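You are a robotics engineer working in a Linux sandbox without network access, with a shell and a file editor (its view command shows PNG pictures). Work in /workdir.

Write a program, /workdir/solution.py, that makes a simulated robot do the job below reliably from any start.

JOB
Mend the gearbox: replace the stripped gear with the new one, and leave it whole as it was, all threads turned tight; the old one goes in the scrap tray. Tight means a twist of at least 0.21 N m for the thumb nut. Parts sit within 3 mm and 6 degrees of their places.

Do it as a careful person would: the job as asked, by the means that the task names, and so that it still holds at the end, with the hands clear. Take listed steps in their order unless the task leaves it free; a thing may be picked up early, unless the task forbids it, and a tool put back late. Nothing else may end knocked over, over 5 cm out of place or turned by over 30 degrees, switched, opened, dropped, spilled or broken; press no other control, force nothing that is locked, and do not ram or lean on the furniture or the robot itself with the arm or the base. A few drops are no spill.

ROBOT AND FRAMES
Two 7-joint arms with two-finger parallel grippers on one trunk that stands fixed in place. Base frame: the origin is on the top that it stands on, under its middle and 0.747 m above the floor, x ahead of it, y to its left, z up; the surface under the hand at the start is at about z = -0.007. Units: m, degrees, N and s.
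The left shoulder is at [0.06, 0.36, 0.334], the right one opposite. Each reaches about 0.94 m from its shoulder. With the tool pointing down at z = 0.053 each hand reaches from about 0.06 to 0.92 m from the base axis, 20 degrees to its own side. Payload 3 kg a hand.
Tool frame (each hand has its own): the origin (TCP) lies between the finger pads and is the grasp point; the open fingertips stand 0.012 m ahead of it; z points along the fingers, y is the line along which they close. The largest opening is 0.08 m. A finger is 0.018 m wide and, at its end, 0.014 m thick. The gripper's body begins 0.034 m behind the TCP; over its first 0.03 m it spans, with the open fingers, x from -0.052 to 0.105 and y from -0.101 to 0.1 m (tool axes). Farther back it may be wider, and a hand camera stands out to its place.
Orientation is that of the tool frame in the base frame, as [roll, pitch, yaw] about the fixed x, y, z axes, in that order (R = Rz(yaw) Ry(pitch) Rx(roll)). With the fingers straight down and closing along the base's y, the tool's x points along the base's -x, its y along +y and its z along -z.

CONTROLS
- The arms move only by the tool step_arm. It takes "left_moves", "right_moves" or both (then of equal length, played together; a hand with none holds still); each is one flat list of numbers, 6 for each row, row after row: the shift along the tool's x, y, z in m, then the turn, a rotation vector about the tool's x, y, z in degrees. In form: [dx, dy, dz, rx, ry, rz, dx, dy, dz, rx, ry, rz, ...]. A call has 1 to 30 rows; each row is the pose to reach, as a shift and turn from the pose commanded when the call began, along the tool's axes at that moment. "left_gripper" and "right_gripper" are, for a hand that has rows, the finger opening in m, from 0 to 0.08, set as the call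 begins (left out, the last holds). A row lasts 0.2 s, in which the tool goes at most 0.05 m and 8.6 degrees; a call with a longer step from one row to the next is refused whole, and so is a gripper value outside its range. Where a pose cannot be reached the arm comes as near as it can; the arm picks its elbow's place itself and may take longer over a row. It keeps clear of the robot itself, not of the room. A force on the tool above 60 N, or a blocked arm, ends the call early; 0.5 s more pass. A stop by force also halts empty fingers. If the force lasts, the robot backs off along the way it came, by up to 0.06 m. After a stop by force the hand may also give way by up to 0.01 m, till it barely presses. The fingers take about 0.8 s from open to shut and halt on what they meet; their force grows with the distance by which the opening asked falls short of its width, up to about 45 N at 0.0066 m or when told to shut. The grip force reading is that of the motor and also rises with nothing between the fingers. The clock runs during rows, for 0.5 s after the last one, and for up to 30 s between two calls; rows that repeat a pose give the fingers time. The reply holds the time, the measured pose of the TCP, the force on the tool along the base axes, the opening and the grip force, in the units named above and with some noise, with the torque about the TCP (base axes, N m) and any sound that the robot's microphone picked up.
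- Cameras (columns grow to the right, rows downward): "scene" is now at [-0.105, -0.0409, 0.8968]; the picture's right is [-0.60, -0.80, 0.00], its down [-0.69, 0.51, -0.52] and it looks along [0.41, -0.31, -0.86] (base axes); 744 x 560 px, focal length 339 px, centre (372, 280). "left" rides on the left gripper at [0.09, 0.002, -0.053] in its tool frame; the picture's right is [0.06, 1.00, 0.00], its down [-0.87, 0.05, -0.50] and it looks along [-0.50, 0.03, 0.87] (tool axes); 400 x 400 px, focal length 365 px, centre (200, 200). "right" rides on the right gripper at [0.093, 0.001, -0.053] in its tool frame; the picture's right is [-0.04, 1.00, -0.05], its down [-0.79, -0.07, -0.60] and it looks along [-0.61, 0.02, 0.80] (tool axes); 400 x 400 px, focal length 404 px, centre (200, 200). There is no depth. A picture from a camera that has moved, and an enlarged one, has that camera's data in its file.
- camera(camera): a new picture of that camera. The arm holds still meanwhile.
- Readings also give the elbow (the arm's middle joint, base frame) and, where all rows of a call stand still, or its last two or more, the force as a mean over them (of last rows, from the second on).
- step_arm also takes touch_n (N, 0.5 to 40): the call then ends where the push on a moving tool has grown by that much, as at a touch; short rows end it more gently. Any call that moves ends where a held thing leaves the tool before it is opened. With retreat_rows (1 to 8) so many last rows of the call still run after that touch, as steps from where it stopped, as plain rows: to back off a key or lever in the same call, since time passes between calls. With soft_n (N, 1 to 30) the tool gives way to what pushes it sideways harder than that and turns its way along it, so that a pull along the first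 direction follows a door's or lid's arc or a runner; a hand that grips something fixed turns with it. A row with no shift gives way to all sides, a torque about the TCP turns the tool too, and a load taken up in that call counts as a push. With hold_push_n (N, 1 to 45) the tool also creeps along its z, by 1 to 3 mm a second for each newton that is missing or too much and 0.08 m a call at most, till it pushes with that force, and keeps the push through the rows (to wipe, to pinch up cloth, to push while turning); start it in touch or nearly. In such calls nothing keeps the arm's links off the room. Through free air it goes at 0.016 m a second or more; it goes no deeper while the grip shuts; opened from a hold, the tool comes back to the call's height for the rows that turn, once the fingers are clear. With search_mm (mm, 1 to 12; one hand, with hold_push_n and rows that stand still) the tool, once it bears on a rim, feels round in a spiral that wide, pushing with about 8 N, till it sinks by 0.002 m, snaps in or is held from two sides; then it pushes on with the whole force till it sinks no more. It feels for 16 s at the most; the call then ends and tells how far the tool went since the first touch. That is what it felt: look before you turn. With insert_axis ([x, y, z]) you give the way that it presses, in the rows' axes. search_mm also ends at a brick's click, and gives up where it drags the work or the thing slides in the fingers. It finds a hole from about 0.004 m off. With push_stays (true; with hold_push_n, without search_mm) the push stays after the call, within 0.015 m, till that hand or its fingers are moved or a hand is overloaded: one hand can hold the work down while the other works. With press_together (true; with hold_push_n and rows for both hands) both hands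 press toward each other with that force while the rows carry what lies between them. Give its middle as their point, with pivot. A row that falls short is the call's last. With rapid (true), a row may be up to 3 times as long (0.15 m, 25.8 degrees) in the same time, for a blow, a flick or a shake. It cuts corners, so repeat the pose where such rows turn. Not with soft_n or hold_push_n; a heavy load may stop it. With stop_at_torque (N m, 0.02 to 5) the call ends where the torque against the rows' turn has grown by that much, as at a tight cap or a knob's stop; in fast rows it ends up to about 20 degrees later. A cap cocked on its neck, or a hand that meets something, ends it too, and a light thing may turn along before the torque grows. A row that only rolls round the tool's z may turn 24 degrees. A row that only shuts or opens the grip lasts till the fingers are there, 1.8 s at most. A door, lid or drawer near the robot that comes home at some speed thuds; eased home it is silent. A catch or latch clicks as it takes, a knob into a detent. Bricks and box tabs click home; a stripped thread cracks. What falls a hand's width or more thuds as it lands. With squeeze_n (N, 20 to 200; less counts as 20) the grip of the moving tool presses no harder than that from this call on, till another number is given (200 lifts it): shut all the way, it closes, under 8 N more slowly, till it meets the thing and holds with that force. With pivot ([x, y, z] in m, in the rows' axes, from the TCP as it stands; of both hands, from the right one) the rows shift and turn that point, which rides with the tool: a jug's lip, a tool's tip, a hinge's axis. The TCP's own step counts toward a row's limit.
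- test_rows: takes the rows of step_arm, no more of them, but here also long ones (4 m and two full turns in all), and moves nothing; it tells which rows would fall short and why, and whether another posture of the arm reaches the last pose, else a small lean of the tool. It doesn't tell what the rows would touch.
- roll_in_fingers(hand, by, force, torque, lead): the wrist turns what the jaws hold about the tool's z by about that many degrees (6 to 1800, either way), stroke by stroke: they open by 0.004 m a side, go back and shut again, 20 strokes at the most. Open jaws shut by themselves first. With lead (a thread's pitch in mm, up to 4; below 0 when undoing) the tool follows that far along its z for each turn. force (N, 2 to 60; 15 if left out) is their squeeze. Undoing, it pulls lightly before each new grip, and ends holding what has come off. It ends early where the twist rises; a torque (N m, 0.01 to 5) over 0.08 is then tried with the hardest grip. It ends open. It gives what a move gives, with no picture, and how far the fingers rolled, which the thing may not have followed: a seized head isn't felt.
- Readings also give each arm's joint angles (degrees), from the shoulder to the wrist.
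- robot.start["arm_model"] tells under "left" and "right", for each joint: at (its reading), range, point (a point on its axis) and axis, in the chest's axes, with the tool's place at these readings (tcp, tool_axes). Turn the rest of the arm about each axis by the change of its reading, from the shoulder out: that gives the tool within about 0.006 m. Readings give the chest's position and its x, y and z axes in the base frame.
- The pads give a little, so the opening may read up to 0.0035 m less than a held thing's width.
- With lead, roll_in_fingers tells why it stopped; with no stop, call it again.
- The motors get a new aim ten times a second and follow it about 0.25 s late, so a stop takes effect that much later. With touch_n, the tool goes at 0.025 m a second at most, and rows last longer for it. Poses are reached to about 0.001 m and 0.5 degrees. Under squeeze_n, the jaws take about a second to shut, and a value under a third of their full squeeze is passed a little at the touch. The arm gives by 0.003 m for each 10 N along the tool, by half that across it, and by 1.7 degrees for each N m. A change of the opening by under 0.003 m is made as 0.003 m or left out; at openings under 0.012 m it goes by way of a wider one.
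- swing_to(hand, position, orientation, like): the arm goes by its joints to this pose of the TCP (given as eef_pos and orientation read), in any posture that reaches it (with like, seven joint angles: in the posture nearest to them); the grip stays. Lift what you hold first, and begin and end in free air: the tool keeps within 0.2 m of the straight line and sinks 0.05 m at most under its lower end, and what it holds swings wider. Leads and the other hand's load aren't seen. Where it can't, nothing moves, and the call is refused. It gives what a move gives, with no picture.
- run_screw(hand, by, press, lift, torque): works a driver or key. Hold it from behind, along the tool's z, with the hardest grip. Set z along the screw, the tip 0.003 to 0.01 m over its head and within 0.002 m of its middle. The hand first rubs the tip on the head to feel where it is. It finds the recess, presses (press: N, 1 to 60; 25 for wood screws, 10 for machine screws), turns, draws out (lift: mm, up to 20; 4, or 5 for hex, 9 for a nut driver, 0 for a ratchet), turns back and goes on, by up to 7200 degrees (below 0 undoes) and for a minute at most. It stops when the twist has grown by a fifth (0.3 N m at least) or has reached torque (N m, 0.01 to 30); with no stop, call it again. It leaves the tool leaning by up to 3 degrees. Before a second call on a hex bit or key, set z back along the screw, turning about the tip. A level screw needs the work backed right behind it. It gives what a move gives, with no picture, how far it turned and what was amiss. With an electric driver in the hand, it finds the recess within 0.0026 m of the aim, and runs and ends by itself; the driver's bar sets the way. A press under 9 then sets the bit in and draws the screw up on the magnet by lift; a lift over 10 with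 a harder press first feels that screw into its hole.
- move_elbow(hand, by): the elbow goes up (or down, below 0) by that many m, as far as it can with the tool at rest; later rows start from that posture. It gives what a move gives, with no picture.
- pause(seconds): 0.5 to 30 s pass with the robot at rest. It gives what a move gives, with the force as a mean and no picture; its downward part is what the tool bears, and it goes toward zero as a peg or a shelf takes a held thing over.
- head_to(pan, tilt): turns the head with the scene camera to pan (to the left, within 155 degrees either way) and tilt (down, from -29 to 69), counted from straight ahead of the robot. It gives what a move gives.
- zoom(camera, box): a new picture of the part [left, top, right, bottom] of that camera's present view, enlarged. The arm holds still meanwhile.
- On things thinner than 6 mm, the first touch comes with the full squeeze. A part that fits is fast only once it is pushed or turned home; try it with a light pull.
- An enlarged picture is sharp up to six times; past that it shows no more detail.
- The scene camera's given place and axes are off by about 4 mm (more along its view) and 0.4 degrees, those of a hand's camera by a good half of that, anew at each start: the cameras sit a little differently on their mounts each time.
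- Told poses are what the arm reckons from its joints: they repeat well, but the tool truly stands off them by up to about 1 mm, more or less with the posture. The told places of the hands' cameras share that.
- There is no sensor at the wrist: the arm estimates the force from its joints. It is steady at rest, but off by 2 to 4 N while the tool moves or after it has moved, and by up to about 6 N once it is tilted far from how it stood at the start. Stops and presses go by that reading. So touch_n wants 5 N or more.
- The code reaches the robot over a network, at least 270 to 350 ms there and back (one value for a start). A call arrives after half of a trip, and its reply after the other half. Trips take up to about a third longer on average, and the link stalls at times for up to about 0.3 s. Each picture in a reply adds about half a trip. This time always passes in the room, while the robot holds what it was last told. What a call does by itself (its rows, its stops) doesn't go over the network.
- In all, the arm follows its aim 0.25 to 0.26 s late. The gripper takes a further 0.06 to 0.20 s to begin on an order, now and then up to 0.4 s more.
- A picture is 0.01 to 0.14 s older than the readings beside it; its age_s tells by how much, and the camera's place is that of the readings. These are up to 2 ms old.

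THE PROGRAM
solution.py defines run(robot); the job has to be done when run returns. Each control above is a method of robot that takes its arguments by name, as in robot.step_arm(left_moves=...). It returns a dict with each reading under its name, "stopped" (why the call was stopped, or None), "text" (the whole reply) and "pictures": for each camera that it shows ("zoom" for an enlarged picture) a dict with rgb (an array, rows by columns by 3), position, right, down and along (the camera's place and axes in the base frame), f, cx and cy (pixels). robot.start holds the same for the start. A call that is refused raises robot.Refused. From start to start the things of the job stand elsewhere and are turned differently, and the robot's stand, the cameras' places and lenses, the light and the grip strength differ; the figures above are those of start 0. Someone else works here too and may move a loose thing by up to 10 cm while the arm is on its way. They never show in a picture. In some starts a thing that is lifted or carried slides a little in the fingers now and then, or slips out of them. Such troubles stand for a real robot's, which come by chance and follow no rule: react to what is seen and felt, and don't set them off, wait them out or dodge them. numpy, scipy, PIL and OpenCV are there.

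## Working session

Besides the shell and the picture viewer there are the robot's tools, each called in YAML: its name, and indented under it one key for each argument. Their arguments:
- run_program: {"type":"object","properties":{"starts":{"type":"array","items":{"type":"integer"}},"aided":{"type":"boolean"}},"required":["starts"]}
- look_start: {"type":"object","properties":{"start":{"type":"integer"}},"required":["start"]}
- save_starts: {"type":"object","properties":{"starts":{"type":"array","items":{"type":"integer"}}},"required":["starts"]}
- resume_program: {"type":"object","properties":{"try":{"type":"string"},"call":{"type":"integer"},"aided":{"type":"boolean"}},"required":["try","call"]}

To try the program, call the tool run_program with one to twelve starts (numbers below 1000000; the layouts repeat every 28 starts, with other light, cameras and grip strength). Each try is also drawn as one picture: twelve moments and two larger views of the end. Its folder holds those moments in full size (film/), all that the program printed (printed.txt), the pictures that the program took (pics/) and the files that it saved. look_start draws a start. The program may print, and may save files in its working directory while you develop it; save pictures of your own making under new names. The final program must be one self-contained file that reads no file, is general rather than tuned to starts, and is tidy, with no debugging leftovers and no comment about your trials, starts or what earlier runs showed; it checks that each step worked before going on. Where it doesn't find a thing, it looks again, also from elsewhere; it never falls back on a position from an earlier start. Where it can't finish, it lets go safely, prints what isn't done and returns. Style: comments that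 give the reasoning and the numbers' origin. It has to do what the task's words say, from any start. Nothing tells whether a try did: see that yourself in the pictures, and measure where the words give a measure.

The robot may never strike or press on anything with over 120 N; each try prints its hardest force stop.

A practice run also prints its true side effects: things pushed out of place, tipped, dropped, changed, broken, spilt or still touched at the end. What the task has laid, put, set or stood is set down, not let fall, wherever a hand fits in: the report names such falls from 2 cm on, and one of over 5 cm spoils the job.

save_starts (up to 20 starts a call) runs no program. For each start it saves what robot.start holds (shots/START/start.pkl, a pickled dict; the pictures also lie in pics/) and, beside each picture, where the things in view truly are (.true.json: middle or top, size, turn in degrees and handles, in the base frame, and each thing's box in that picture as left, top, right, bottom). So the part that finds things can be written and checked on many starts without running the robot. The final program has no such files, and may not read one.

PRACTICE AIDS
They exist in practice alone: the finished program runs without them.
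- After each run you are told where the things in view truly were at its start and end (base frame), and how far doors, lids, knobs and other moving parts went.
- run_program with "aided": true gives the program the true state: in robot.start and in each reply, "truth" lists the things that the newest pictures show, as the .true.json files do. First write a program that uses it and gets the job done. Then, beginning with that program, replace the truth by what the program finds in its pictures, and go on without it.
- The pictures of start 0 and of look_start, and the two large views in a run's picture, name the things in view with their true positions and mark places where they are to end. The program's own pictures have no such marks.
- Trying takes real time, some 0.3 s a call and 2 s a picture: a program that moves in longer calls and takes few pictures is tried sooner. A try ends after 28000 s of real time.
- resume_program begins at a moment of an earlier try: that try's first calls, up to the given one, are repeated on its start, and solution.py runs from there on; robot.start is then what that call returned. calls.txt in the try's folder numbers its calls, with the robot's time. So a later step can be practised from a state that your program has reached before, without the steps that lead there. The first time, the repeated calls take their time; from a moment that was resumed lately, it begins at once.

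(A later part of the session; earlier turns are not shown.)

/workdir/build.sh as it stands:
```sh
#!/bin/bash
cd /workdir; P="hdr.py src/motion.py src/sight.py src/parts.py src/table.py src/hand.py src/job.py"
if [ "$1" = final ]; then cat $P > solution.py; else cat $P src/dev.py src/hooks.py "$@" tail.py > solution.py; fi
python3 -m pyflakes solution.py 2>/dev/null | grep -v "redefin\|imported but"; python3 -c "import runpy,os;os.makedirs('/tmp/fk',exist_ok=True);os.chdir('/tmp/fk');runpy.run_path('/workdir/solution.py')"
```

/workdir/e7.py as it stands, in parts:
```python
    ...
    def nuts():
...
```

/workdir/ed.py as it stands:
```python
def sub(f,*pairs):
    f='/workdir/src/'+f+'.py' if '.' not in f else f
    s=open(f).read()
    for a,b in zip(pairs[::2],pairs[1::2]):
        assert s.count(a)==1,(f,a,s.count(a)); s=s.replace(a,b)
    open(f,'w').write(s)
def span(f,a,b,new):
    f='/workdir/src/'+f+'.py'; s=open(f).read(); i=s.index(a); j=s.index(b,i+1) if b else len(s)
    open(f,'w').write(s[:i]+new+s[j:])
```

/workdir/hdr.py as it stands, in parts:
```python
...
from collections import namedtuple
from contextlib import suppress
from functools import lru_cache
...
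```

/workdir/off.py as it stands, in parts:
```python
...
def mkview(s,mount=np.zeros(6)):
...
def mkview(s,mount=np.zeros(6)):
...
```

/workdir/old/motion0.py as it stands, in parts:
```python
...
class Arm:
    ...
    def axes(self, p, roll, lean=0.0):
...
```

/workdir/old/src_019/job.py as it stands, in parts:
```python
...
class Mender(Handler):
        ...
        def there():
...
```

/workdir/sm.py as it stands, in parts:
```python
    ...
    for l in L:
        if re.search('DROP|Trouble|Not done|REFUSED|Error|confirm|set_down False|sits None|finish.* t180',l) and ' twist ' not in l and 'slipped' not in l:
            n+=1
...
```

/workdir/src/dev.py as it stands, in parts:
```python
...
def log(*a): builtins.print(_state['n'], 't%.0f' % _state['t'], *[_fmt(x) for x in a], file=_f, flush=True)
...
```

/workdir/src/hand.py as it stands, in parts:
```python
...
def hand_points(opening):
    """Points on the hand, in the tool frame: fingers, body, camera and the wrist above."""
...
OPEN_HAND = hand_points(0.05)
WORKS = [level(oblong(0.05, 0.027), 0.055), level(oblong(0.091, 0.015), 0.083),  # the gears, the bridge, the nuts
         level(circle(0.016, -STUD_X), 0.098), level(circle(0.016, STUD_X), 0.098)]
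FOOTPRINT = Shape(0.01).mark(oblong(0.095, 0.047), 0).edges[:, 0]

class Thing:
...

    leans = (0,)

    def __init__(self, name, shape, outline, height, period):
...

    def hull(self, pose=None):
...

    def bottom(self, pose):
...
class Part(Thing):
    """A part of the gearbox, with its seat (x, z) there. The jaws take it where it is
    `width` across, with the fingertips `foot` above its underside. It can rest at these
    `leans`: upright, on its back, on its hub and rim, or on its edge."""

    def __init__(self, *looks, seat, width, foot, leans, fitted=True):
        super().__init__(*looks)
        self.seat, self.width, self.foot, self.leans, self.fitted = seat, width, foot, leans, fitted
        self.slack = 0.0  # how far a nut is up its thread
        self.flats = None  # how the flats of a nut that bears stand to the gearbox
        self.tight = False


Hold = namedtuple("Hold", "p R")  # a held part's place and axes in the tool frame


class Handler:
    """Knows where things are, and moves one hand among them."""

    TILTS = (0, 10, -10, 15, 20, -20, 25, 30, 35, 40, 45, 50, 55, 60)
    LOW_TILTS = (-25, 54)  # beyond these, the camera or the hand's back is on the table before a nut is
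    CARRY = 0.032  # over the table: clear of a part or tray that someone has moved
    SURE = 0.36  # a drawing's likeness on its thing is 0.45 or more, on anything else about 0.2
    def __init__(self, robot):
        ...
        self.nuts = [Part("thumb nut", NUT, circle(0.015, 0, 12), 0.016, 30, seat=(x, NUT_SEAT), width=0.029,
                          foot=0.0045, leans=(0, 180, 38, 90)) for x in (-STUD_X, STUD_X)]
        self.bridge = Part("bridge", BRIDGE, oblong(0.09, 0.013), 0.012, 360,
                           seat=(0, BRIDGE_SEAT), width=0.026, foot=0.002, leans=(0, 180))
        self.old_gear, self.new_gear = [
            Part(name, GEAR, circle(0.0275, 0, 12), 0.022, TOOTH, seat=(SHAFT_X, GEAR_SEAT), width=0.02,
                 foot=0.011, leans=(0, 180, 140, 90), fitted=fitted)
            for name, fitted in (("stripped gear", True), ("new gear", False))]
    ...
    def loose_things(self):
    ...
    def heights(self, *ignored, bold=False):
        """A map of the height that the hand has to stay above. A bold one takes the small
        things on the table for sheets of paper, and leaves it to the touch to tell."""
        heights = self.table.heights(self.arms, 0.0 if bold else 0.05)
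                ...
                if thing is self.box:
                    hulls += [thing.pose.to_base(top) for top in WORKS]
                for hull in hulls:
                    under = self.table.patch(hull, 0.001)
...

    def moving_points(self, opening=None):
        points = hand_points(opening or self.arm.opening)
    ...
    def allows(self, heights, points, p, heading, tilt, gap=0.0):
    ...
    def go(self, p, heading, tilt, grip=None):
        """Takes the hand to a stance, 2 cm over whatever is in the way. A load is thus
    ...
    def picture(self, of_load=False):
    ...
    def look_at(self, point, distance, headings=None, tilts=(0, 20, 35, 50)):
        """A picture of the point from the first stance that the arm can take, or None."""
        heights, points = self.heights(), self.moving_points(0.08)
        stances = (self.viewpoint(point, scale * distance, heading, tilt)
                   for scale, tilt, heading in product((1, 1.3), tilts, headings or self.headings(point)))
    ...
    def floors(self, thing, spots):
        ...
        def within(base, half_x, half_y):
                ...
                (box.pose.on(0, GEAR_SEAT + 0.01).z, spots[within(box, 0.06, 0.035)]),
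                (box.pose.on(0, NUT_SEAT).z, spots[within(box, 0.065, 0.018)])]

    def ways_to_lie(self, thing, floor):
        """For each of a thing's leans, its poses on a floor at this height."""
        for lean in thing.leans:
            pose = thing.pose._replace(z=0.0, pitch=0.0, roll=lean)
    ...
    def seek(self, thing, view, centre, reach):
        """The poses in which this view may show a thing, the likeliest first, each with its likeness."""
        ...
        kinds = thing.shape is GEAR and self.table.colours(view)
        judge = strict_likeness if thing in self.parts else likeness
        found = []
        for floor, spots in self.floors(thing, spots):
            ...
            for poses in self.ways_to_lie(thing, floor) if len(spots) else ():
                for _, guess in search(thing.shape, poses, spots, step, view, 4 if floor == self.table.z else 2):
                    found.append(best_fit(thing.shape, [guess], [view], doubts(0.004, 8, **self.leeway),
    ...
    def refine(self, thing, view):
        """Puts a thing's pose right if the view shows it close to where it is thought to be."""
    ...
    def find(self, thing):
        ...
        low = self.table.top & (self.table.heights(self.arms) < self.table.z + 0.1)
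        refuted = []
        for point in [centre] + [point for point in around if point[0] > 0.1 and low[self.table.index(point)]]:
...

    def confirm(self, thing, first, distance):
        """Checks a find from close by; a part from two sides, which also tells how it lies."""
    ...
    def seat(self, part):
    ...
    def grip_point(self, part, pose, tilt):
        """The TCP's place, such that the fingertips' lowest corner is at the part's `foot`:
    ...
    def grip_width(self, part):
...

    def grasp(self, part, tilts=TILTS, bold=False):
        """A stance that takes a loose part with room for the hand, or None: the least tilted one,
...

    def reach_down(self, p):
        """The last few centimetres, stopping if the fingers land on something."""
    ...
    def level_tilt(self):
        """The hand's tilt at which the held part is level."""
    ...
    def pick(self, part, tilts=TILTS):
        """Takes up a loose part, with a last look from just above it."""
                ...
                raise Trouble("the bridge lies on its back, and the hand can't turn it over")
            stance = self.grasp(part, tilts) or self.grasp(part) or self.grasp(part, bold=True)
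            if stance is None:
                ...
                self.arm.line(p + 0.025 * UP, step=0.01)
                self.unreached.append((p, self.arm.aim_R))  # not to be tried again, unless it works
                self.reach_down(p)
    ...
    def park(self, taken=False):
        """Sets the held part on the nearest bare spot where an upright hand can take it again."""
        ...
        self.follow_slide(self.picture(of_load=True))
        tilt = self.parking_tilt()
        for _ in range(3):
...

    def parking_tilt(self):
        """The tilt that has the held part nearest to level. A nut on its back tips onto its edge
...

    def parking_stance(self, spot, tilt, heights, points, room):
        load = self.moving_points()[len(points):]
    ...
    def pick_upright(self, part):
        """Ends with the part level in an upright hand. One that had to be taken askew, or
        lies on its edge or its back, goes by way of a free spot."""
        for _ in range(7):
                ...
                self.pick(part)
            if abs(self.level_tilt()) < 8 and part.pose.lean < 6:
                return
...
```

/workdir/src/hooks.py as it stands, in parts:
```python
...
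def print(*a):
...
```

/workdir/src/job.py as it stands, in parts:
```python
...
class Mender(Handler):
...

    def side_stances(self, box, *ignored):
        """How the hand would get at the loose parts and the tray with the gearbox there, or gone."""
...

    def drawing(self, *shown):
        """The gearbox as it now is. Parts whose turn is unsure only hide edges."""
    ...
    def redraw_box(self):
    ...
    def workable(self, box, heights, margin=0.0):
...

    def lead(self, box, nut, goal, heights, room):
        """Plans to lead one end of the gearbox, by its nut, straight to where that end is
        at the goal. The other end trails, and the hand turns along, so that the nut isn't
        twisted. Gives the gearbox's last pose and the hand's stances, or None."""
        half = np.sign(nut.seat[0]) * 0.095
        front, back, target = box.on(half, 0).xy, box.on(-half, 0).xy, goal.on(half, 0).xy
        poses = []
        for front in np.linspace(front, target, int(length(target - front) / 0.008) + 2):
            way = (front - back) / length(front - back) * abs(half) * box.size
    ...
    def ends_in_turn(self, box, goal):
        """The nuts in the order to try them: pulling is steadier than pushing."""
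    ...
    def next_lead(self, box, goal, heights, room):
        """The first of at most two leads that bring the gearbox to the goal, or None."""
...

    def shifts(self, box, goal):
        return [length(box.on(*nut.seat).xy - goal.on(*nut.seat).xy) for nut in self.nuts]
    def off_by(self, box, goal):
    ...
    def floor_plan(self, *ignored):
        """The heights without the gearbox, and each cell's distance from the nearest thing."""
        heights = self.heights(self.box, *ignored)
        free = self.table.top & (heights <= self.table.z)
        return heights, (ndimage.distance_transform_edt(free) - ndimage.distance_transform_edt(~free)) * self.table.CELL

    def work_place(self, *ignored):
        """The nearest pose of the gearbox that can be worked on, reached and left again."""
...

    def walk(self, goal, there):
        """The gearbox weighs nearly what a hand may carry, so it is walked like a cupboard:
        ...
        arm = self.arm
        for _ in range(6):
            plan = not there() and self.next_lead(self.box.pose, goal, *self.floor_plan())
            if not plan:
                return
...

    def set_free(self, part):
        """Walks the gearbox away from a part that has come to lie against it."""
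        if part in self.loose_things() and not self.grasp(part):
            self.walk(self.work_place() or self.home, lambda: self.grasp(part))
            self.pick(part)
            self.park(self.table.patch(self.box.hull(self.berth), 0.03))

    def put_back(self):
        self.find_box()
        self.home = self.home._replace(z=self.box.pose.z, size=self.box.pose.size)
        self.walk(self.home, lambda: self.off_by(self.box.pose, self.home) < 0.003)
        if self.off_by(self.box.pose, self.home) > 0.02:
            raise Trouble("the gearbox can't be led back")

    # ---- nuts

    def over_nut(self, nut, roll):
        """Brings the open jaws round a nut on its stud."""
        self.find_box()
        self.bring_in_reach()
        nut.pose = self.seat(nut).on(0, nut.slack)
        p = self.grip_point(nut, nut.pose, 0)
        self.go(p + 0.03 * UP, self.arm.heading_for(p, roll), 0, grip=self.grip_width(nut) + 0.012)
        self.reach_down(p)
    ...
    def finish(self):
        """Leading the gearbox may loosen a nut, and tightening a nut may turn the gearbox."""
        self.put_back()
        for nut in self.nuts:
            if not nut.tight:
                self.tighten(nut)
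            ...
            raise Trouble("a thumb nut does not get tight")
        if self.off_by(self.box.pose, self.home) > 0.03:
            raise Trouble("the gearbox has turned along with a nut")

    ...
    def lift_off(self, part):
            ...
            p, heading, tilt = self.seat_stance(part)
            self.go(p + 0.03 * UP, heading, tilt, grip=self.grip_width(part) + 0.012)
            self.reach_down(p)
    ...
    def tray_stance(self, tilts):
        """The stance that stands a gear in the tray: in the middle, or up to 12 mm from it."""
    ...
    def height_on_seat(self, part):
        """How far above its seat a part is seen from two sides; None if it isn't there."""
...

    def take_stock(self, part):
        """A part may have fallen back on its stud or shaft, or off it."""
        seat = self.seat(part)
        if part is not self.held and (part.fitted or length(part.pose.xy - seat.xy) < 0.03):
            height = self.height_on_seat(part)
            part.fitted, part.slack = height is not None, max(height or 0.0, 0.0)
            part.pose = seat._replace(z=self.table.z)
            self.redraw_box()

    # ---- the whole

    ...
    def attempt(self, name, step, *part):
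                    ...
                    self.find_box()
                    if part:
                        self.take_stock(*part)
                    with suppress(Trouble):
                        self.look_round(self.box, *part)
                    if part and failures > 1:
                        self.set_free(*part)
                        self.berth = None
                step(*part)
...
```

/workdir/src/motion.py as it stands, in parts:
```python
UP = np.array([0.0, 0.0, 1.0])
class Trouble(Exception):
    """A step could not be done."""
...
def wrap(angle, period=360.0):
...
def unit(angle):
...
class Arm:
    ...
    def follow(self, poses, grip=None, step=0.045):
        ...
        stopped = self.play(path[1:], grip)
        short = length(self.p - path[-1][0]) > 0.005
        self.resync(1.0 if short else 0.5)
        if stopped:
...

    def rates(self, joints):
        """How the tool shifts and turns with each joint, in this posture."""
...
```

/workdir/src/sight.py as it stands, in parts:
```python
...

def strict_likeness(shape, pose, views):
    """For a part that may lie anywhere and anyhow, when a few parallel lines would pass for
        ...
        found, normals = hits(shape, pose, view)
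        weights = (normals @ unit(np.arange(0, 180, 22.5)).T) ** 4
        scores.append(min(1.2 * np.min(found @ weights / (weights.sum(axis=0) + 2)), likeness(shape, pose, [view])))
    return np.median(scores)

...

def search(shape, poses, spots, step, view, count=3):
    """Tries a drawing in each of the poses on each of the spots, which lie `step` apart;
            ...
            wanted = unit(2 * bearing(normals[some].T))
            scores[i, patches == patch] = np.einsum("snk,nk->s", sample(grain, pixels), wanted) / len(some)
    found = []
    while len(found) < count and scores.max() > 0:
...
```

View /workdir/v/a.png

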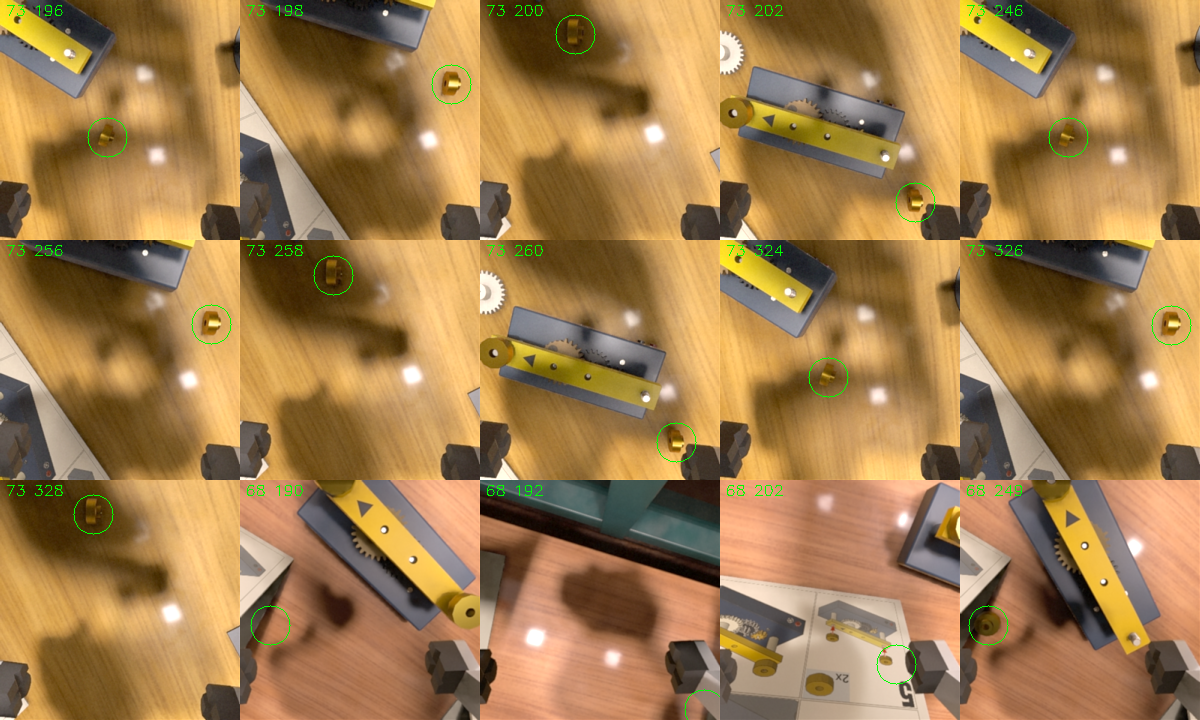

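```bash
cd /workdir && cp -r src old/src_031 && cat hdr.py && cat > e.py <<'E'
from ed import *
sub('sight','''def strict_likeness(''','''def by_direction(normals):
    """Weights for means over the edge points that run one way, for each of eight ways."""
    weights = (normals @ unit(np.arange(0, 180, 22.5)).T) ** 4
    return weights / (weights.sum(axis=0) + 2)


def strict_likeness(''','''        weights = (normals @ unit(np.arange(0, 180, 22.5)).T) ** 4
        scores.append(min(1.2 * np.min(found @ weights / (weights.sum(axis=0) + 2)), likeness(shape, pose, [view])))
''','''        scores.append(min(1.2 * np.min(found @ by_direction(normals)), likeness(shape, pose, [view])))
''','view, count=3):','view, count=3, strict=False):',
'''            scores[i, patches == patch] = np.einsum("snk,nk->s", sample(grain, pixels), wanted) / len(some)
''','''            agree = np.einsum("snk,nk->sn", sample(grain, pixels), wanted)
            scores[i, patches == patch] = (agree @ by_direction(normals[some])).min(1) if strict else agree.mean(1)
''')
sub('motion','''        short = length(self.p - path[-1][0]) > 0.005
''','''        short = length(self.p - path[-1][0]) > 0.005 or abs(self.R - path[-1][1]).max() > 0.05
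''','''    def rates(self''','''    def unwind(self):
        """A wrist that has gone round the wrong way would soon be at its stop."""
        if abs(self.reading("joint angles")[4]) > 125:
            self.tuck(self.azimuth(self.p))

    def rates(self''')
sub('hand','''WORKS = [level(oblong(0.05, 0.027), 0.055), level(oblong(0.091, 0.015), 0.083),  # the gears, the bridge, the nuts
         level(circle(0.016, -STUD_X), 0.098), level(circle(0.016, STUD_X), 0.098)]
''','',
'''    leans = (0,)
''','''    rests = {0: 180}
''','''It can rest at these
    `leans`: upright, on its back, on its hub and rim, or on its edge."""''','''`rests` gives each lean at
    which it can lie, with the most that it may lean when let go so as to end that way."""''',
'foot, leans, fitted=True','foot, rests, fitted=True','self.leans, self.fitted = seat, width, foot, leans, fitted','self.rests, self.fitted = seat, width, foot, rests, fitted',
'leans=(0, 180, 38, 90)','rests={0: 28, 38: 70, 90: 108, 180: 180}','leans=(0, 180))','rests={0: 180, 180: 0})',
'leans=(0, 180, 140, 90)','rests={0: 70, 90: 0, 142: 143, 180: 180}','thing.leans','thing.rests',
'''        self.tight = False
''','''        self.tight = False

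    def best_rest(self, axis, tilt):
        """The most upright way to leave it, with its axis thus in the tool frame of a hand
        now at this tilt, and the tilt for that. Beyond the tilts tried here, the camera or
        the hand's back would be on the table long before the part."""
        tilts = np.r_[tilt, np.arange(-25, 55 if self.shape is NUT else 66)]
        leans = np.degrees(np.arccos(np.clip(unit(tilts) @ [-axis[2], axis[0]], -1, 1)))
        rest = min(rest for rest, most in self.rests.items() if leans.min() <= most)
        return rest, tilts[np.argmin(np.maximum(abs(leans - rest), 1.5))]
''',
'''    LOW_TILTS = (-25, 54)  # beyond these, the camera or the hand's back is on the table before a nut is
''','''    ALL_TILTS = sorted(range(-45, 66, 5), key=abs)
''',
'''things on the table for sheets of paper, and leaves it to the touch to tell."""''','''things on the table for sheets of paper, and leaves it to the touch to tell;
        any other also keeps room for the gearbox's parts that are yet to be fitted."""''',
'''                    hulls += [thing.pose.to_base(top) for top in WORKS]
''','''                    hulls += [thing.pose.to_base(top) for top in self.works(bold)]
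''','''    def moving_points(''','''    def works(self, as_it_is):
        """The tops of the gears, of the bridge or the shafts, and of the nuts or the studs."""
        bridge, *nuts = [part.fitted or not as_it_is for part in (self.bridge, *self.nuts)]
        return [level(oblong(0.05, 0.027), 0.055), level(oblong(0.091, 0.015 if bridge else 0.007), 0.083),
                *(level(circle(0.016 if nut else 0.005, x), 0.098) for nut, x in zip(nuts, (-STUD_X, STUD_X)))]

    def moving_points(''',
'''        heights, points = self.heights(), self.moving_points(0.08)
''','''        if not self.held:
            self.arm.unwind()
        heights, points = self.heights(), self.moving_points(0.08)
''',
'spots[within(box, 0.065, 0.018)]','spots[within(box, 0.095, 0.018)]',
'''        judge = strict_likeness if thing in self.parts else likeness
''','''        judge, small = strict_likeness if thing in self.parts else likeness, thing.shape in (NUT, GEAR)
''','4 if floor == self.table.z else 2):','4 if floor == self.table.z else 2, small):')
span('hand','''        refuted = []''','    def confirm(','''        hints = []
        for point in [centre] + [point for point in around if point[0] > 0.05 and low[self.table.index(point)]]:
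            view = self.look_at(point, 0.3, tilts=(25, 35, 50, 0))
            if view:
                hints += [(score, pose, view) for score, pose in self.seek(thing, view, point, 0.22)]
                if self.follow_up(thing, hints, self.SURE, near):
                    return
        if not self.follow_up(thing, hints, self.SURE / 2, near):  # brass on wood shows faintly from afar
            raise Trouble(f"the {thing.name} is nowhere to be seen")

    def follow_up(self, thing, hints, least, distance):
        """Looks closer at the best hints that score at least so much, and strikes them off."""
        last = thing.pose
        for _ in range(6):
            score, thing.pose, view = max(hints, key=lambda hint: hint[0], default=(0, last, None))
            if score < least:
                break
            hints[:] = [hint for hint in hints if length(hint[1].xy - thing.pose.xy) > 0.025]
            if self.confirm(thing, view, distance):
                thing.fell = False
                return True
        thing.pose = last
        return False

''')
span('hand','    def grasp(','    def reach_down(','''    def grip_opening(self, part, bold=False):
        return self.grip_width(part) + (0.006 if bold else 0.012)

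    def grasp(self, part, tilts=TILTS, bold=False):
        """A stance that takes a loose part with room for the hand, or None: the least tilted one
        of those from which it can be left nearest to upright."""
        pose, shifts = part.pose, (0,)
        heights, points = self.heights(part, bold=bold), hand_points(self.grip_opening(part, bold))
        headings = self.headings(pose.p)
        if part is self.bridge:
            headings = sorted((pose.yaw, pose.yaw + 180), key=lambda heading: abs(wrap(heading - headings[0])))
            shifts = (0, -0.025, 0.025, -0.05, 0.05, -0.075, 0.075) if bold else shifts
        elif 12 < pose.lean < 160:  # the jaws should close along a level line of its rim
            askew = (0, 12, -12, 25, -25, 40, -40) if bold else (0,)
            headings = [bearing(pose.R[:, 2]) + end + angle for angle in askew for end in (0, 180)]
        ways = product(shifts, self.ALL_TILTS if bold or pose.lean > 12 else tilts, headings)
        if pose.lean > 12:
            def merit(way):
                axis = pose.R[:, 2] @ tool_axes(way[2], way[1])
                return abs(axis[1]) > 0.15, part.best_rest(axis, way[1])[0]
            ways = sorted(ways, key=merit)
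        for shift, tilt, heading in ways:
            stance = self.grip_point(part, pose.on(shift, 0), tilt), heading, tilt
            if self.allows(heights, points, *stance):
                return stance
        return None

''')
span('hand','''            stance = self.grasp(part, tilts) or''','''                self.unreached.append((p, self''','''            roomy = self.grasp(part, tilts) or self.grasp(part)
            stance = roomy or self.grasp(part, bold=True)
            if stance is None:
                raise Trouble(f"there is no room to take the {part.name}")
            (p, heading, tilt), before = stance, part.pose
            self.go(p + 0.045 * UP, heading, tilt, grip=self.grip_opening(part, not roomy))
            if self.refine(part, self.picture()):
                p = part.pose.p + (part.pose.R @ before.R.T if part is self.bridge else np.eye(3)) @ (p - before.p)
                self.arm.line(p + 0.025 * UP, step=0.01, **({} if roomy else dict(touch_n=9)))
''')
span('hand','    def parking_tilt(','    def parking_stance(','')
sub('hand','tilt = self.parking_tilt()','tilt = part.best_rest(self.hold.R[:, 2], arm.stance()[2])[1]',
'if abs(self.level_tilt()) < 8 and part.pose.lean < 6:','if abs(self.level_tilt()) < 8 and part.pose.lean < 6 and abs(self.hold.p[0]) < 0.015:',
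'''One that had to be taken askew, or
        lies on its edge''','''One that had to be taken askew or
        by its end, or lies on its edge''',
'''                self.arm.line(p + 0.025 * UP, step=0.01, **({} if roomy else dict(touch_n=9)))
''','''                self.arm.line(p + (0.025 if roomy else 0.045) * UP, step=0.01)
''')
span('job','    def side_stances(','    def drawing(','''    @contextmanager
    def box_at(self, pose):
        """For planning: things as they would be with the gearbox there, or gone."""
        poses = {thing: thing.pose for thing in self.loose_things()}
        self.move_box(pose)
        yield
        for thing, pose in poses.items():
            thing.pose = pose

    def side_stances(self, box, *ignored):
        """How the hand would get at the loose parts and the tray."""
        with self.box_at(box):
            parts = [part for part in self.loose_things() if part in self.parts and part not in ignored]
            return [self.grasp(part) for part in parts] + [self.tray_stance(self.TILTS)]

    def riders(self):
        """The parts that have fallen on the gearbox."""
        return [thing for thing in self.loose_things() if thing.bottom(thing.pose) > self.table.z + 0.02]

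    def move_box(self, pose):
        old = self.box.pose
        for thing in self.riders() if pose else ():
            p = pose.p + pose.R @ old.R.T @ (thing.pose.p - old.p)
            thing.pose = thing.pose.moved(p, yaw=thing.pose.yaw + pose.yaw - old.yaw)
        self.box.pose = pose

''')
sub('job','def lead(self, box, nut, goal, heights, room):','def lead(self, box, nut, goal, heights, room, share=1.0):',
'''        at the goal. The other end trails, and the hand turns along, so that the nut isn't
        twisted. Gives the gearbox's last pose and the hand's stances, or None."""''',
'''        at the goal, or a share of that way. The other end trails, and the hand turns along, so
        that the nut isn't twisted. Gives the gearbox's last pose and the hand's stances, or None."""''',
'''        poses = []
        for front in np.linspace(front, target, int''','''        poses = []
        for front in np.linspace(front, front + share * (target - front), int''',
'''    def shifts(self''','''    def any_lead(self, box, goal, heights, room):
        """A lead that at least brings the gearbox nearer, or None."""
        for share, nut in product((1, 0.85, 0.6, 0.3), self.ends_in_turn(box, goal)):
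            plan = self.lead(box, nut, goal, heights, room, share)
            if plan and sum(self.shifts(plan[0], goal)) < sum(self.shifts(box, goal)) - 0.005:
                return nut, plan[1]
        return None

    def shifts(self''',
'heights = self.heights(self.box, *ignored)\n        free','heights = self.heights(self.box, *self.riders(), *ignored)\n        free',
'''        for _ in range(6):
            plan = not there() and self.next_lead(self.box.pose, goal, *self.floor_plan())
''','''        for _ in range(9):
            way = self.box.pose, goal, *self.floor_plan()
            plan = not there() and (self.next_lead(*way) or self.any_lead(*way))
''')
span('job','    def work_place(','    def walk(','''    def places(self, suits, spacing, turns, *ignored):
        """Poses of the gearbox that suit, and can be reached and left again; the nearest first."""
        box = self.box.pose
        heights, room = self.floor_plan(*ignored)
        goals = [(length(spot - box.xy) + 0.001 * abs(angle), box.moved(spot, yaw=box.yaw + angle))
                 for spot in grid(box.xy, 0.36, spacing)
                 if 0.32 < self.arm.radius(spot) < 0.68 and room[self.table.index(spot)] > 0.055
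                 for angle in np.linspace(-80, 80, turns)]
        goals = (goal for _, goal in sorted(goals) if room[self.table.index(goal.to_base(FOOTPRINT))].min() > 0.02)
        return (goal for goal in islice(filter(suits, goals), 150)
                if self.next_lead(box, goal, heights, room) and self.next_lead(goal, self.home or box, heights, room))

    def work_place(self, *ignored):
        """The nearest pose in which the gearbox can be worked on and blocks nothing, or None."""
        wider = ndimage.maximum_filter(self.floor_plan(*ignored)[0], 5)  # a walk ends up to 1 cm off
        blocked = self.side_stances(None, *ignored).count(None)  # by other things than the gearbox
        goals = self.places(lambda goal: self.workable(goal, wider, 0.012), 0.015, 17, *ignored)
        return next((goal for goal in goals if self.side_stances(goal, *ignored).count(None) == blocked), None)

''')
span('job','    def set_free(','    def put_back(','''    def set_free(self, part):
        """Takes other parts, and then the gearbox, away from a part that lies against them."""
        def free(box):
            with self.box_at(box):
                return self.grasp(part, bold=True)

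        if part.fell or part not in self.loose_things():
            return
        around = self.table.patch(part.hull(), 0.07)
        for other in (*self.nuts, self.new_gear, self.bridge):
            near = other is not part and other in self.loose_things() and np.any(around & self.table.patch(other.hull()))
            if near and not free(self.box.pose) and self.grasp(other, bold=True):
                self.pick(other)
                self.park(around)
        if not free(self.box.pose) and free(None):
            berth = self.box.pose
            self.walk(next(self.places(lambda goal: self.off_by(goal, berth) > 0.03 and free(goal), 0.04, 5), self.home),
                      lambda: free(self.box.pose))
            self.pick(part)
            self.park(self.table.patch(self.box.hull(berth), 0.03))

''')
span('job','    def take_stock(','    # ---- the whole','''    def take_stock(self, part):
        """A part may have fallen back on its stud or shaft, or off it."""
        if part is not self.held and (part.fitted or part.fell):
            height = self.height_on_seat(part)
            if part.fitted:
                part.pose = self.seat(part)._replace(z=self.table.z)
            part.fitted, part.fell, part.slack = height is not None, height is None, max(height or 0.0, 0.0)
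            self.redraw_box()

''')
sub('job','''                    if part and failures > 1:
                        self.set_free(*part)
                        self.berth = None''','''                    if part:
                        self.set_free(*part)
                    if failures > 1:
                        self.berth = None''',
'''        self.put_back()
        for nut in self.nuts:
            if not nut.tight''','''        self.put_back()
        for nut in self.nuts:
            if not nut.tight''',
'''        if self.off_by(self.box.pose, self.home) > 0.02:
            raise Trouble("the gearbox can't be led back")
''','',
'''        if self.off_by(self.box.pose, self.home) > 0.03:
            raise Trouble("the gearbox has turned along with a nut")''','''        if self.off_by(self.box.pose, self.home) > 0.03:
            raise Trouble("the gearbox is not back in its place")''')
sub('hdr.py','import suppress','import contextmanager, suppress')
s=open('src/job.py').read().replace('self.grip_width(nut) + 0.012','self.grip_opening(nut)').replace('self.grip_width(part) + 0.012','self.grip_opening(part)'); open('src/job.py','w').write(s)
E
python3 e.py && ./build.sh drop.py && cat > t13.py <<'E'
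from state import *
M,S=state('031_start73',335); M.leeway={}
mount=np.array(eval([l for l in open('runs/031_start73/log.txt') if ' measure_box ' in l][0].split()[-2]))
nut=M.nuts[0]; nut.fitted=False; nut.pose=M.box.pose; p=np.array((.229,.048,.009))
for s in S:
    if s['n'] in (196,198,200,202,246,256):
        t=time.time(); v=mkview(s,mount); c=v.eye+v.axes[2]*(M.table.z-v.eye[2])/v.axes[2][2]
        print(s['n'],[(round(float(a),2),round(b.lean),round(1000*length(b.on(0,.008).p-p))) for a,b in M.seek(nut,v,c,.22)[:5]],round(time.time()-t))
E
python3 t13.py
```

```text
"""Mends the gearbox: both thumb nuts and the bridge come off, the stripped gear goes in the
scrap tray, the new one on its shaft, and bridge and nuts go back on, turned tight.

Things are found by laying drawings of them on the edges in the pictures. Every step is
checked by sight or touch, and is begun anew, with a fresh look, if it went wrong.
"""
from collections import namedtuple
from contextlib import suppress
from functools import lru_cache
from itertools import islice, product

import cv2
import numpy as np
from scipy import ndimage
from scipy.spatial.transform import Rotation
196 [(0.37, 90, 2), (0.27, 0, 118), (0.25, 0, 120), (0.23, 0, 121), (0.22, 90, 127)] 14
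198 [(0.42, 90, 3), (0.28, 90, 6), (0.21, 90, 107), (0.21, 90, 112), (0.2, 180, 127)] 12
200 [(0.34, 90, 5), (0.29, 90, 2), (0.15, 90, 115), (0.14, 0, 157), (0.13, 90, 119)] 14
202 [(0.33, 90, 127), (0.3, 38, 222), (0.28, 90, 146), (0.27, 38, 219), (0.25, 180, 185)] 15
246 [(0.29, 38, 118), (0.28, 90, 176), (0.27, 0, 118), (0.27, 90, 126), (0.26, 38, 120)] 14
256 [(0.43, 90, 2), (0.24, 90, 5), (0.23, 38, 120), (0.23, 90, 115), (0.22, 0, 72)] 11
```

```bash
cd /workdir && python3 - <<'E'
from ed import *
sub('hand','(part.pose.R @ before.R.T if part is self.bridge else np.eye(3)) @ (p - before.p)','part.pose.R @ before.R.T @ (p - before.p)')
E
./build.sh drop.py; sed -i "s/|confirm|/|confirm True|/; s/|sits None//" sm.py; cat > s.sh <<'E'
#!/bin/bash
python3 sm.py "$@" | cut -c1-${W:-125} | sed -E 's/ t[0-9]+ / /; s/ yaw[-0-9.]+//; s/thumb //; s/confirm True/c/; s/ (putting|taking|fitting|leaving) [^:]*:/:/'
E
chmod +x s.sh
```

```text
(no output)
```

run_program:
  starts: [60,61,63,68,69,70,72,73,74,75,76,77]
  aided: true

```text
start 60: the program ran to its end; ended at 1795 s after 974 calls; force stops 0; side effects: none; picture: runs/032_start60/film.png
truly, at the start (base frame, m): gearbox housing middle [0.289, 0.188, 0.042], turned -144.0 degrees; step gear middle [0.301, 0.196, 0.047], turned -144.0 degrees; new gear middle [0.253, -0.04, 0.007], turned 134.0 degrees; gear bridge middle [0.289, 0.188, 0.069], turned -144.0 degrees; thumb nut middle [0.349, 0.231, 0.084], turned 173.0 degrees; thumb nut middle [0.229, 0.144, 0.084], turned -161.0 degrees; stripped gear middle [0.272, 0.176, 0.052], turned -144.0 degrees; scrap tray top [0.179, -0.207, 0.0], turned 26.0 degrees; gearbox leaflet middle [0.534, 0.107, 0.127], turned -80.0 degrees
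truly, at the end (base frame, m): gearbox housing middle [0.289, 0.186, 0.042], turned -153.0 degrees; step gear middle [0.303, 0.192, 0.047], turned -155.0 degrees; new gear middle [0.271, 0.176, 0.052], turned 126.0 degrees; gear bridge middle [0.289, 0.185, 0.069], turned -153.0 degrees; thumb nut middle [0.355, 0.219, 0.083], turned 112.0 degrees; thumb nut middle [0.223, 0.152, 0.083], turned 163.0 degrees; stripped gear middle [0.182, -0.208, 0.011], turned -152.0 degrees; scrap tray top [0.179, -0.207, 0.0], turned 26.0 degrees
truly, parts that move: motor pinion turns from 0 (shut) to 360 (open) degrees: 0 at the start, 0 to 0.1 on the way, 0.1 at the end
The gearbox is mended.

start 61: the program ran to its end; ended at 1900 s after 878 calls; force stops 0; side effects: none; picture: runs/032_start61/film.png
truly, at the start (base frame, m): gearbox housing middle [0.377, -0.363, 0.041], turned -94.0 degrees; step gear middle [0.378, -0.348, 0.047], turned -94.0 degrees; gear bridge middle [0.377, -0.363, 0.07], turned -94.0 degrees; thumb nut middle [0.383, -0.285, 0.085], turned -94.0 degrees; thumb nut middle [0.371, -0.442, 0.086], turned -86.0 degrees; stripped gear middle [0.375, -0.385, 0.052], turned -94.0 degrees; scrap tray top [0.423, -0.655, -0.003], turned 161.0 degrees; scrap tray middle [0.423, -0.655, 0.007], turned 161.0 degrees; gearbox leaflet middle [0.647, -0.418, 0.133], turned -84.0 degrees; wheel motor middle [0.304, 0.221, 0.018], turned -85.0 degrees
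truly, at the end (base frame, m): gearbox housing middle [0.378, -0.363, 0.041], turned -94.0 degrees; step gear middle [0.379, -0.347, 0.047], turned -94.0 degrees; new gear middle [0.377, -0.385, 0.052], turned -177.0 degrees; gear bridge middle [0.351, -0.213, 0.006], turned -115.0 degrees; thumb nut middle [0.401, -0.17, 0.001], turned 69.0 degrees; thumb nut middle [0.459, -0.53, 0.001], turned 89.0 degrees; stripped gear middle [0.425, -0.656, 0.008], turned -150.0 degrees; scrap tray top [0.423, -0.655, -0.003], turned 161.0 degrees
truly, parts that move: motor pinion turns from 0 (shut) to 360 (open) degrees: -0 at the start, -0 to -0 on the way, 0 at the end
Not done: fitting the bridge; putting the first nut on; putt

start 63: the program ran to its end; ended at 933 s after 431 calls; force stops 0; side effects: none; picture: runs/032_start63/film.png
truly, at the start (base frame, m): gearbox housing middle [0.265, -0.357, 0.044], turned -155.0 degrees; step gear middle [0.279, -0.351, 0.049], turned -155.0 degrees; new gear middle [0.342, -0.505, 0.007], turned 144.0 degrees; gear bridge middle [0.265, -0.357, 0.072], turned -155.0 degrees; thumb nut middle [0.334, -0.325, 0.086], turned 80.0 degrees; stripped gear middle [0.246, -0.366, 0.054], turned -155.0 degrees; gearbox leaflet middle [0.583, -0.268, 0.121], turned -89.0 degrees
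truly, at the end (base frame, m): 
truly, parts that move: motor pinion turns from 0 (shut) to 360 (open) degrees: 0 at the start, 0 to 0 on the way, 0 at the end
Not done: taking the second nut off; taking the bridge off;

start 68: the program ran to its end; ended at 2503 s after 1086 calls; force stops 8, the hardest at 112 N; side effects: none; picture: runs/032_start68/film.png
truly, at the start (base frame, m): gearbox housing middle [0.34, -0.29, 0.045], turned -99.0 degrees; step gear middle [0.343, -0.273, 0.051], turned -99.0 degrees; new gear middle [0.275, -0.671, 0.006], turned -42.0 degrees; gear bridge middle [0.34, -0.29, 0.075], turned -99.0 degrees; thumb nut middle [0.353, -0.209, 0.093], turned -170.0 degrees; thumb nut middle [0.328, -0.371, 0.09], turned -99.0 degrees; stripped gear middle [0.337, -0.312, 0.056], turned -99.0 degrees; gearbox leaflet middle [0.547, -0.414, 0.134], turned -88.0 degrees; scrap tray middle [0.259, -0.514, 0.009], turned -9.0 degrees; motor pinion middle [0.348, -0.239, 0.039], turned to 0.0 degrees (shut 0.0, open 360.0); wheel motor middle [0.316, 0.216, 0.02], turned -91.0 degrees
truly, at the end (base frame, m): gearbox housing middle [0.342, -0.128, 0.045], turned -100.0 degrees; step gear middle [0.345, -0.112, 0.051], turned -97.0 degrees; new gear middle [0.338, -0.151, 0.056], turned -127.0 degrees; gear bridge middle [0.343, -0.129, 0.075], turned -100.0 degrees; thumb nut middle [0.356, -0.047, 0.09], turned 7.0 degrees; thumb nut middle [0.328, -0.209, 0.09], turned 152.0 degrees; stripped gear middle [0.258, -0.514, 0.01], turned -15.0 degrees; scrap tray top [0.259, -0.514, -0.001], turned -9.0 degrees
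truly, parts that move: motor pinion turns from 0 (shut) to 360 (open) degrees: 0 at the start, -0.8 to 0 on the way, -0.8 at the end
The gearbox is mended.

start 69: the program ran to its end; ended at 2270 s after 1093 calls; force stops 0; side effects: none; picture: runs/032_start69/film.png
truly, at the start (base frame, m): gearbox housing middle [0.281, -0.274, 0.045], turned -50.0 degrees; step gear middle [0.271, -0.262, 0.05], turned -50.0 degrees; new gear middle [0.411, -0.208, 0.007], turned -179.0 degrees; gear bridge middle [0.281, -0.274, 0.074], turned -50.0 degrees; thumb nut middle [0.23, -0.213, 0.089], turned -50.0 degrees; thumb nut middle [0.332, -0.336, 0.089], turned -50.0 degrees; stripped gear middle [0.295, -0.291, 0.055], turned -50.0 degrees; gearbox leaflet middle [0.592, -0.14, 0.137], turned -92.0 degrees; scrap tray middle [0.29, -0.488, 0.011], turned -106.0 degrees
truly, at the end (base frame, m): gearbox housing middle [0.279, -0.272, 0.045], turned -50.0 degrees; step gear middle [0.269, -0.259, 0.05], turned -50.0 degrees; new gear middle [0.294, -0.289, 0.055], turned -147.0 degrees; gear bridge middle [0.279, -0.272, 0.074], turned -50.0 degrees; thumb nut middle [0.229, -0.211, 0.089], turned 141.0 degrees; thumb nut middle [0.33, -0.333, 0.089], turned -169.0 degrees; stripped gear middle [0.292, -0.487, 0.011], turned -170.0 degrees; scrap tray top [0.29, -0.488, 0.0], turned -106.0 degrees
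truly, parts that move: motor pinion turns from 0 (shut) to 360 (open) degrees: -0 at the start, -0 to -0 on the way, 0 at the end
The gearbox is mended.

start 70: the program ran to its end; ended at 2906 s after 1434 calls; force stops 0; side effects: drive worn was dropped, not set down; picture: runs/032_start70/film.png
truly, at the start (base frame, m): gearbox housing middle [0.222, -0.203, 0.045], turned -49.0 degrees; step gear middle [0.211, -0.19, 0.05], turned -49.0 degrees; gear bridge middle [0.222, -0.203, 0.075], turned -49.0 degrees; thumb nut middle [0.169, -0.141, 0.092], turned -31.0 degrees; thumb nut middle [0.276, -0.265, 0.092], turned 118.0 degrees; stripped gear middle [0.237, -0.22, 0.056], turned -49.0 degrees; gearbox leaflet middle [0.534, -0.405, 0.132], turned -96.0 degrees
truly, at the end (base frame, m): gearbox housing middle [0.22, -0.201, 0.045], turned -50.0 degrees; step gear middle [0.21, -0.189, 0.05], turned -50.0 degrees; new gear middle [0.235, -0.219, 0.056], turned -147.0 degrees; gear bridge middle [0.221, -0.201, 0.075], turned -50.0 degrees; thumb nut middle [0.168, -0.139, 0.09], turned -162.0 degrees; thumb nut middle [0.273, -0.264, 0.09], turned -8.0 degrees
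truly, parts that move: motor pinion turns from 0 (shut) to 360 (open) degrees: 0 at the start, 0 to 0 on the way, -0 at the end
The gearbox is mended.

start 72: the program ran to its end; ended at 1440 s after 677 calls; force stops 0; side effects: none; picture: runs/032_start72/film.png
truly, at the start (base frame, m): gearbox housing middle [0.38, -0.318, 0.04], turned -63.0 degrees; step gear middle [0.373, -0.305, 0.045], turned -63.0 degrees; new gear middle [0.451, -0.562, 0.005], turned 11.0 degrees; gear bridge middle [0.38, -0.318, 0.067], turned -63.0 degrees; thumb nut middle [0.346, -0.253, 0.08], turned -63.0 degrees; thumb nut middle [0.413, -0.383, 0.081], turned -157.0 degrees; stripped gear middle [0.389, -0.336, 0.049], turned -63.0 degrees; scrap tray top [0.46, -0.697, -0.001], turned -77.0 degrees; gearbox leaflet middle [0.59, -0.3, 0.133], turned -84.0 degrees; scrap tray middle [0.46, -0.697, 0.009], turned -77.0 degrees
truly, at the end (base frame, m): 
truly, parts that move: motor pinion turns from 0 (shut) to 360 (open) degrees: 0 at the start, 0 to 0 on the way, 0 at the end
Not done: putting the first nut on; putting the second nut o

start 73: the program ran to its end; ended at 688 s after 315 calls; force stops 0; side effects: none; picture: runs/032_start73/film.png
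truly, at the start (base frame, m): gearbox housing middle [0.169, -0.165, 0.041], turned -47.0 degrees; step gear middle [0.159, -0.154, 0.046], turned -47.0 degrees; new gear middle [0.338, -0.241, 0.006], turned 177.0 degrees; gear bridge middle [0.169, -0.165, 0.068], turned -47.0 degrees; thumb nut middle [0.119, -0.112, 0.082], turned 75.0 degrees; thumb nut middle [0.22, -0.218, 0.084], turned -72.0 degrees; stripped gear middle [0.183, -0.18, 0.051], turned -47.0 degrees; scrap tray top [0.346, -0.371, 0.0], turned -71.0 degrees; gearbox leaflet middle [0.551, 0.007, 0.133], turned -89.0 degrees; scrap tray middle [0.346, -0.371, 0.01], turned -71.0 degrees
truly, at the end (base frame, m): gearbox housing middle [0.17, -0.167, 0.041], turned -46.0 degrees; step gear middle [0.16, -0.157, 0.046], turned -46.0 degrees; new gear middle [0.338, -0.241, 0.006], turned 177.0 degrees; gear bridge middle [0.17, -0.168, 0.068], turned -46.0 degrees; thumb nut middle [0.134, 0.127, 0.004], turned -31.0 degrees; thumb nut middle [0.221, -0.22, 0.084], turned -76.0 degrees; stripped gear middle [0.184, -0.182, 0.051], turned -46.0 degrees; scrap tray top [0.346, -0.371, 0.0], turned -71.0 degrees
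truly, parts that move: motor pinion turns from 0 (shut) to 360 (open) degrees: 0 at the start, 0 to 0 on the way, 0 at the end
Not done: taking the first nut off; taking the second nut of

start 74: the program ran to its end; ended at 1627 s after 730 calls; force stops 16, the hardest at 123 N; side effects: none; picture: runs/032_start74/film.png
truly, at the start (base frame, m): gearbox housing middle [0.115, -0.175, 0.042], turned -111.0 degrees; step gear middle [0.12, -0.161, 0.047], turned -111.0 degrees; new gear middle [0.401, -0.213, 0.008], turned -18.0 degrees; gear bridge middle [0.115, -0.175, 0.069], turned -111.0 degrees; thumb nut middle [0.141, -0.108, 0.083], turned 37.0 degrees; thumb nut middle [0.089, -0.243, 0.084], turned 34.0 degrees; stripped gear middle [0.108, -0.194, 0.052], turned -111.0 degrees; scrap tray top [0.374, -0.423, 0.001], turned 156.0 degrees; gearbox leaflet middle [0.582, -0.156, 0.128], turned -98.0 degrees; scrap tray middle [0.374, -0.423, 0.011], turned 156.0 degrees
truly, at the end (base frame, m): gearbox housing middle [0.345, 0.209, 0.042], turned 78.0 degrees; step gear middle [0.342, 0.195, 0.047], turned 78.0 degrees; new gear middle [0.401, -0.213, 0.008], turned -18.0 degrees; gear bridge middle [0.344, 0.209, 0.069], turned 79.0 degrees; thumb nut middle [0.276, 0.159, 0.005], turned -114.0 degrees; thumb nut middle [0.359, 0.28, 0.084], turned 147.0 degrees; stripped gear middle [0.349, 0.229, 0.052], turned 80.0 degrees; scrap tray top [0.374, -0.423, 0.001], turned 156.0 degrees
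truly, parts that move: motor pinion turns from 0 (shut) to 360 (open) degrees: 0 at the start, 0 to 0 on the way, -0 at the end
Not done: taking the second nut off; taking the bridge off;

start 75: the program ran to its end; ended at 1797 s after 1024 calls; force stops 0; side effects: none; picture: runs/032_start75/film.png
truly, at the start (base frame, m): gearbox housing middle [0.444, -0.257, 0.042], turned -62.0 degrees; step gear middle [0.437, -0.244, 0.047], turned -62.0 degrees; new gear middle [0.317, -0.359, 0.007], turned 137.0 degrees; gear bridge middle [0.444, -0.257, 0.07], turned -62.0 degrees; thumb nut middle [0.409, -0.192, 0.084], turned -76.0 degrees; thumb nut middle [0.479, -0.322, 0.083], turned -62.0 degrees; stripped gear middle [0.454, -0.275, 0.052], turned -62.0 degrees; scrap tray top [0.32, -0.629, 0.001], turned -89.0 degrees; scrap tray middle [0.32, -0.629, 0.012], turned -89.0 degrees; motor pinion middle [0.422, -0.216, 0.037], turned to 0.0 degrees (shut 0.0, open 360.0); gearbox leaflet middle [0.668, -0.385, 0.134], turned -87.0 degrees
truly, at the end (base frame, m): gearbox housing middle [0.442, -0.257, 0.042], turned -63.0 degrees; step gear middle [0.435, -0.244, 0.047], turned -67.0 degrees; new gear middle [0.452, -0.275, 0.052], turned -127.0 degrees; gear bridge middle [0.443, -0.257, 0.07], turned -63.0 degrees; thumb nut middle [0.408, -0.191, 0.083], turned 78.0 degrees; thumb nut middle [0.476, -0.323, 0.083], turned 179.0 degrees; stripped gear middle [0.322, -0.628, 0.011], turned 159.0 degrees; scrap tray top [0.32, -0.629, 0.001], turned -89.0 degrees
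truly, parts that move: motor pinion turns from 0 (shut) to 360 (open) degrees: 0 at the start, 0 to 3.3 on the way, 3.3 at the end
The gearbox is mended.

start 76: the program ran to its end; ended at 960 s after 442 calls; force stops 0; side effects: none; picture: runs/032_start76/film.png
truly, at the start (base frame, m): gearbox housing middle [0.368, -0.321, 0.043], turned -114.0 degrees; step gear middle [0.374, -0.307, 0.047], turned -114.0 degrees; new gear middle [0.354, -0.546, 0.008], turned 30.0 degrees; gear bridge middle [0.368, -0.321, 0.069], turned -114.0 degrees; thumb nut middle [0.397, -0.254, 0.084], turned -13.0 degrees; thumb nut middle [0.339, -0.387, 0.082], turned -114.0 degrees; stripped gear middle [0.36, -0.339, 0.052], turned -114.0 degrees; scrap tray top [0.274, -0.705, 0.002], turned -128.0 degrees; gearbox leaflet middle [0.572, -0.427, 0.139], turned -97.0 degrees; scrap tray middle [0.274, -0.705, 0.013], turned -128.0 degrees
truly, at the end (base frame, m): 
truly, parts that move: motor pinion turns from 0 (shut) to 360 (open) degrees: -0 at the start, -0 to -0 on the way, 0 at the end
Not done: taking the bridge off; putting the stripped gear i

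start 77: the program ran to its end; ended at 1711 s after 754 calls; force stops 0; side effects: none; picture: runs/032_start77/film.png
truly, at the start (base frame, m): gearbox housing middle [0.358, -0.312, 0.04], turned -99.0 degrees; step gear middle [0.36, -0.297, 0.045], turned -99.0 degrees; gear bridge middle [0.358, -0.312, 0.066], turned -99.0 degrees; thumb nut middle [0.369, -0.241, 0.08], turned -99.0 degrees; thumb nut middle [0.347, -0.382, 0.08], turned -99.0 degrees; stripped gear middle [0.355, -0.331, 0.049], turned -99.0 degrees; scrap tray top [0.282, -0.678, -0.001], turned -75.0 degrees; gearbox leaflet middle [0.548, -0.526, 0.13], turned -94.0 degrees; scrap tray middle [0.282, -0.678, 0.009], turned -75.0 degrees; control board middle [0.264, 0.056, 0.005], turned -113.0 degrees; wheel motor middle [0.323, 0.163, 0.021], turned -94.0 degrees
truly, at the end (base frame, m): gearbox housing middle [0.358, -0.312, 0.04], turned -99.0 degrees; step gear middle [0.36, -0.297, 0.045], turned -99.0 degrees; new gear middle [0.355, -0.331, 0.049], turned -16.0 degrees; gear bridge middle [0.526, -0.203, 0.008], turned -115.0 degrees; thumb nut middle [0.46, -0.079, 0.003], turned 57.0 degrees; thumb nut middle [0.34, -0.545, 0.003], turned -163.0 degrees; stripped gear middle [0.282, -0.675, 0.009], turned 146.0 degrees; scrap tray top [0.282, -0.678, -0.001], turned -76.0 degrees
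truly, parts that move: motor pinion turns from 0 (shut) to 360 (open) degrees: -0 at the start, -0 to -0 on the way, -0 at the end
Not done: fitting the bridge; putting the first nut on; putt
```

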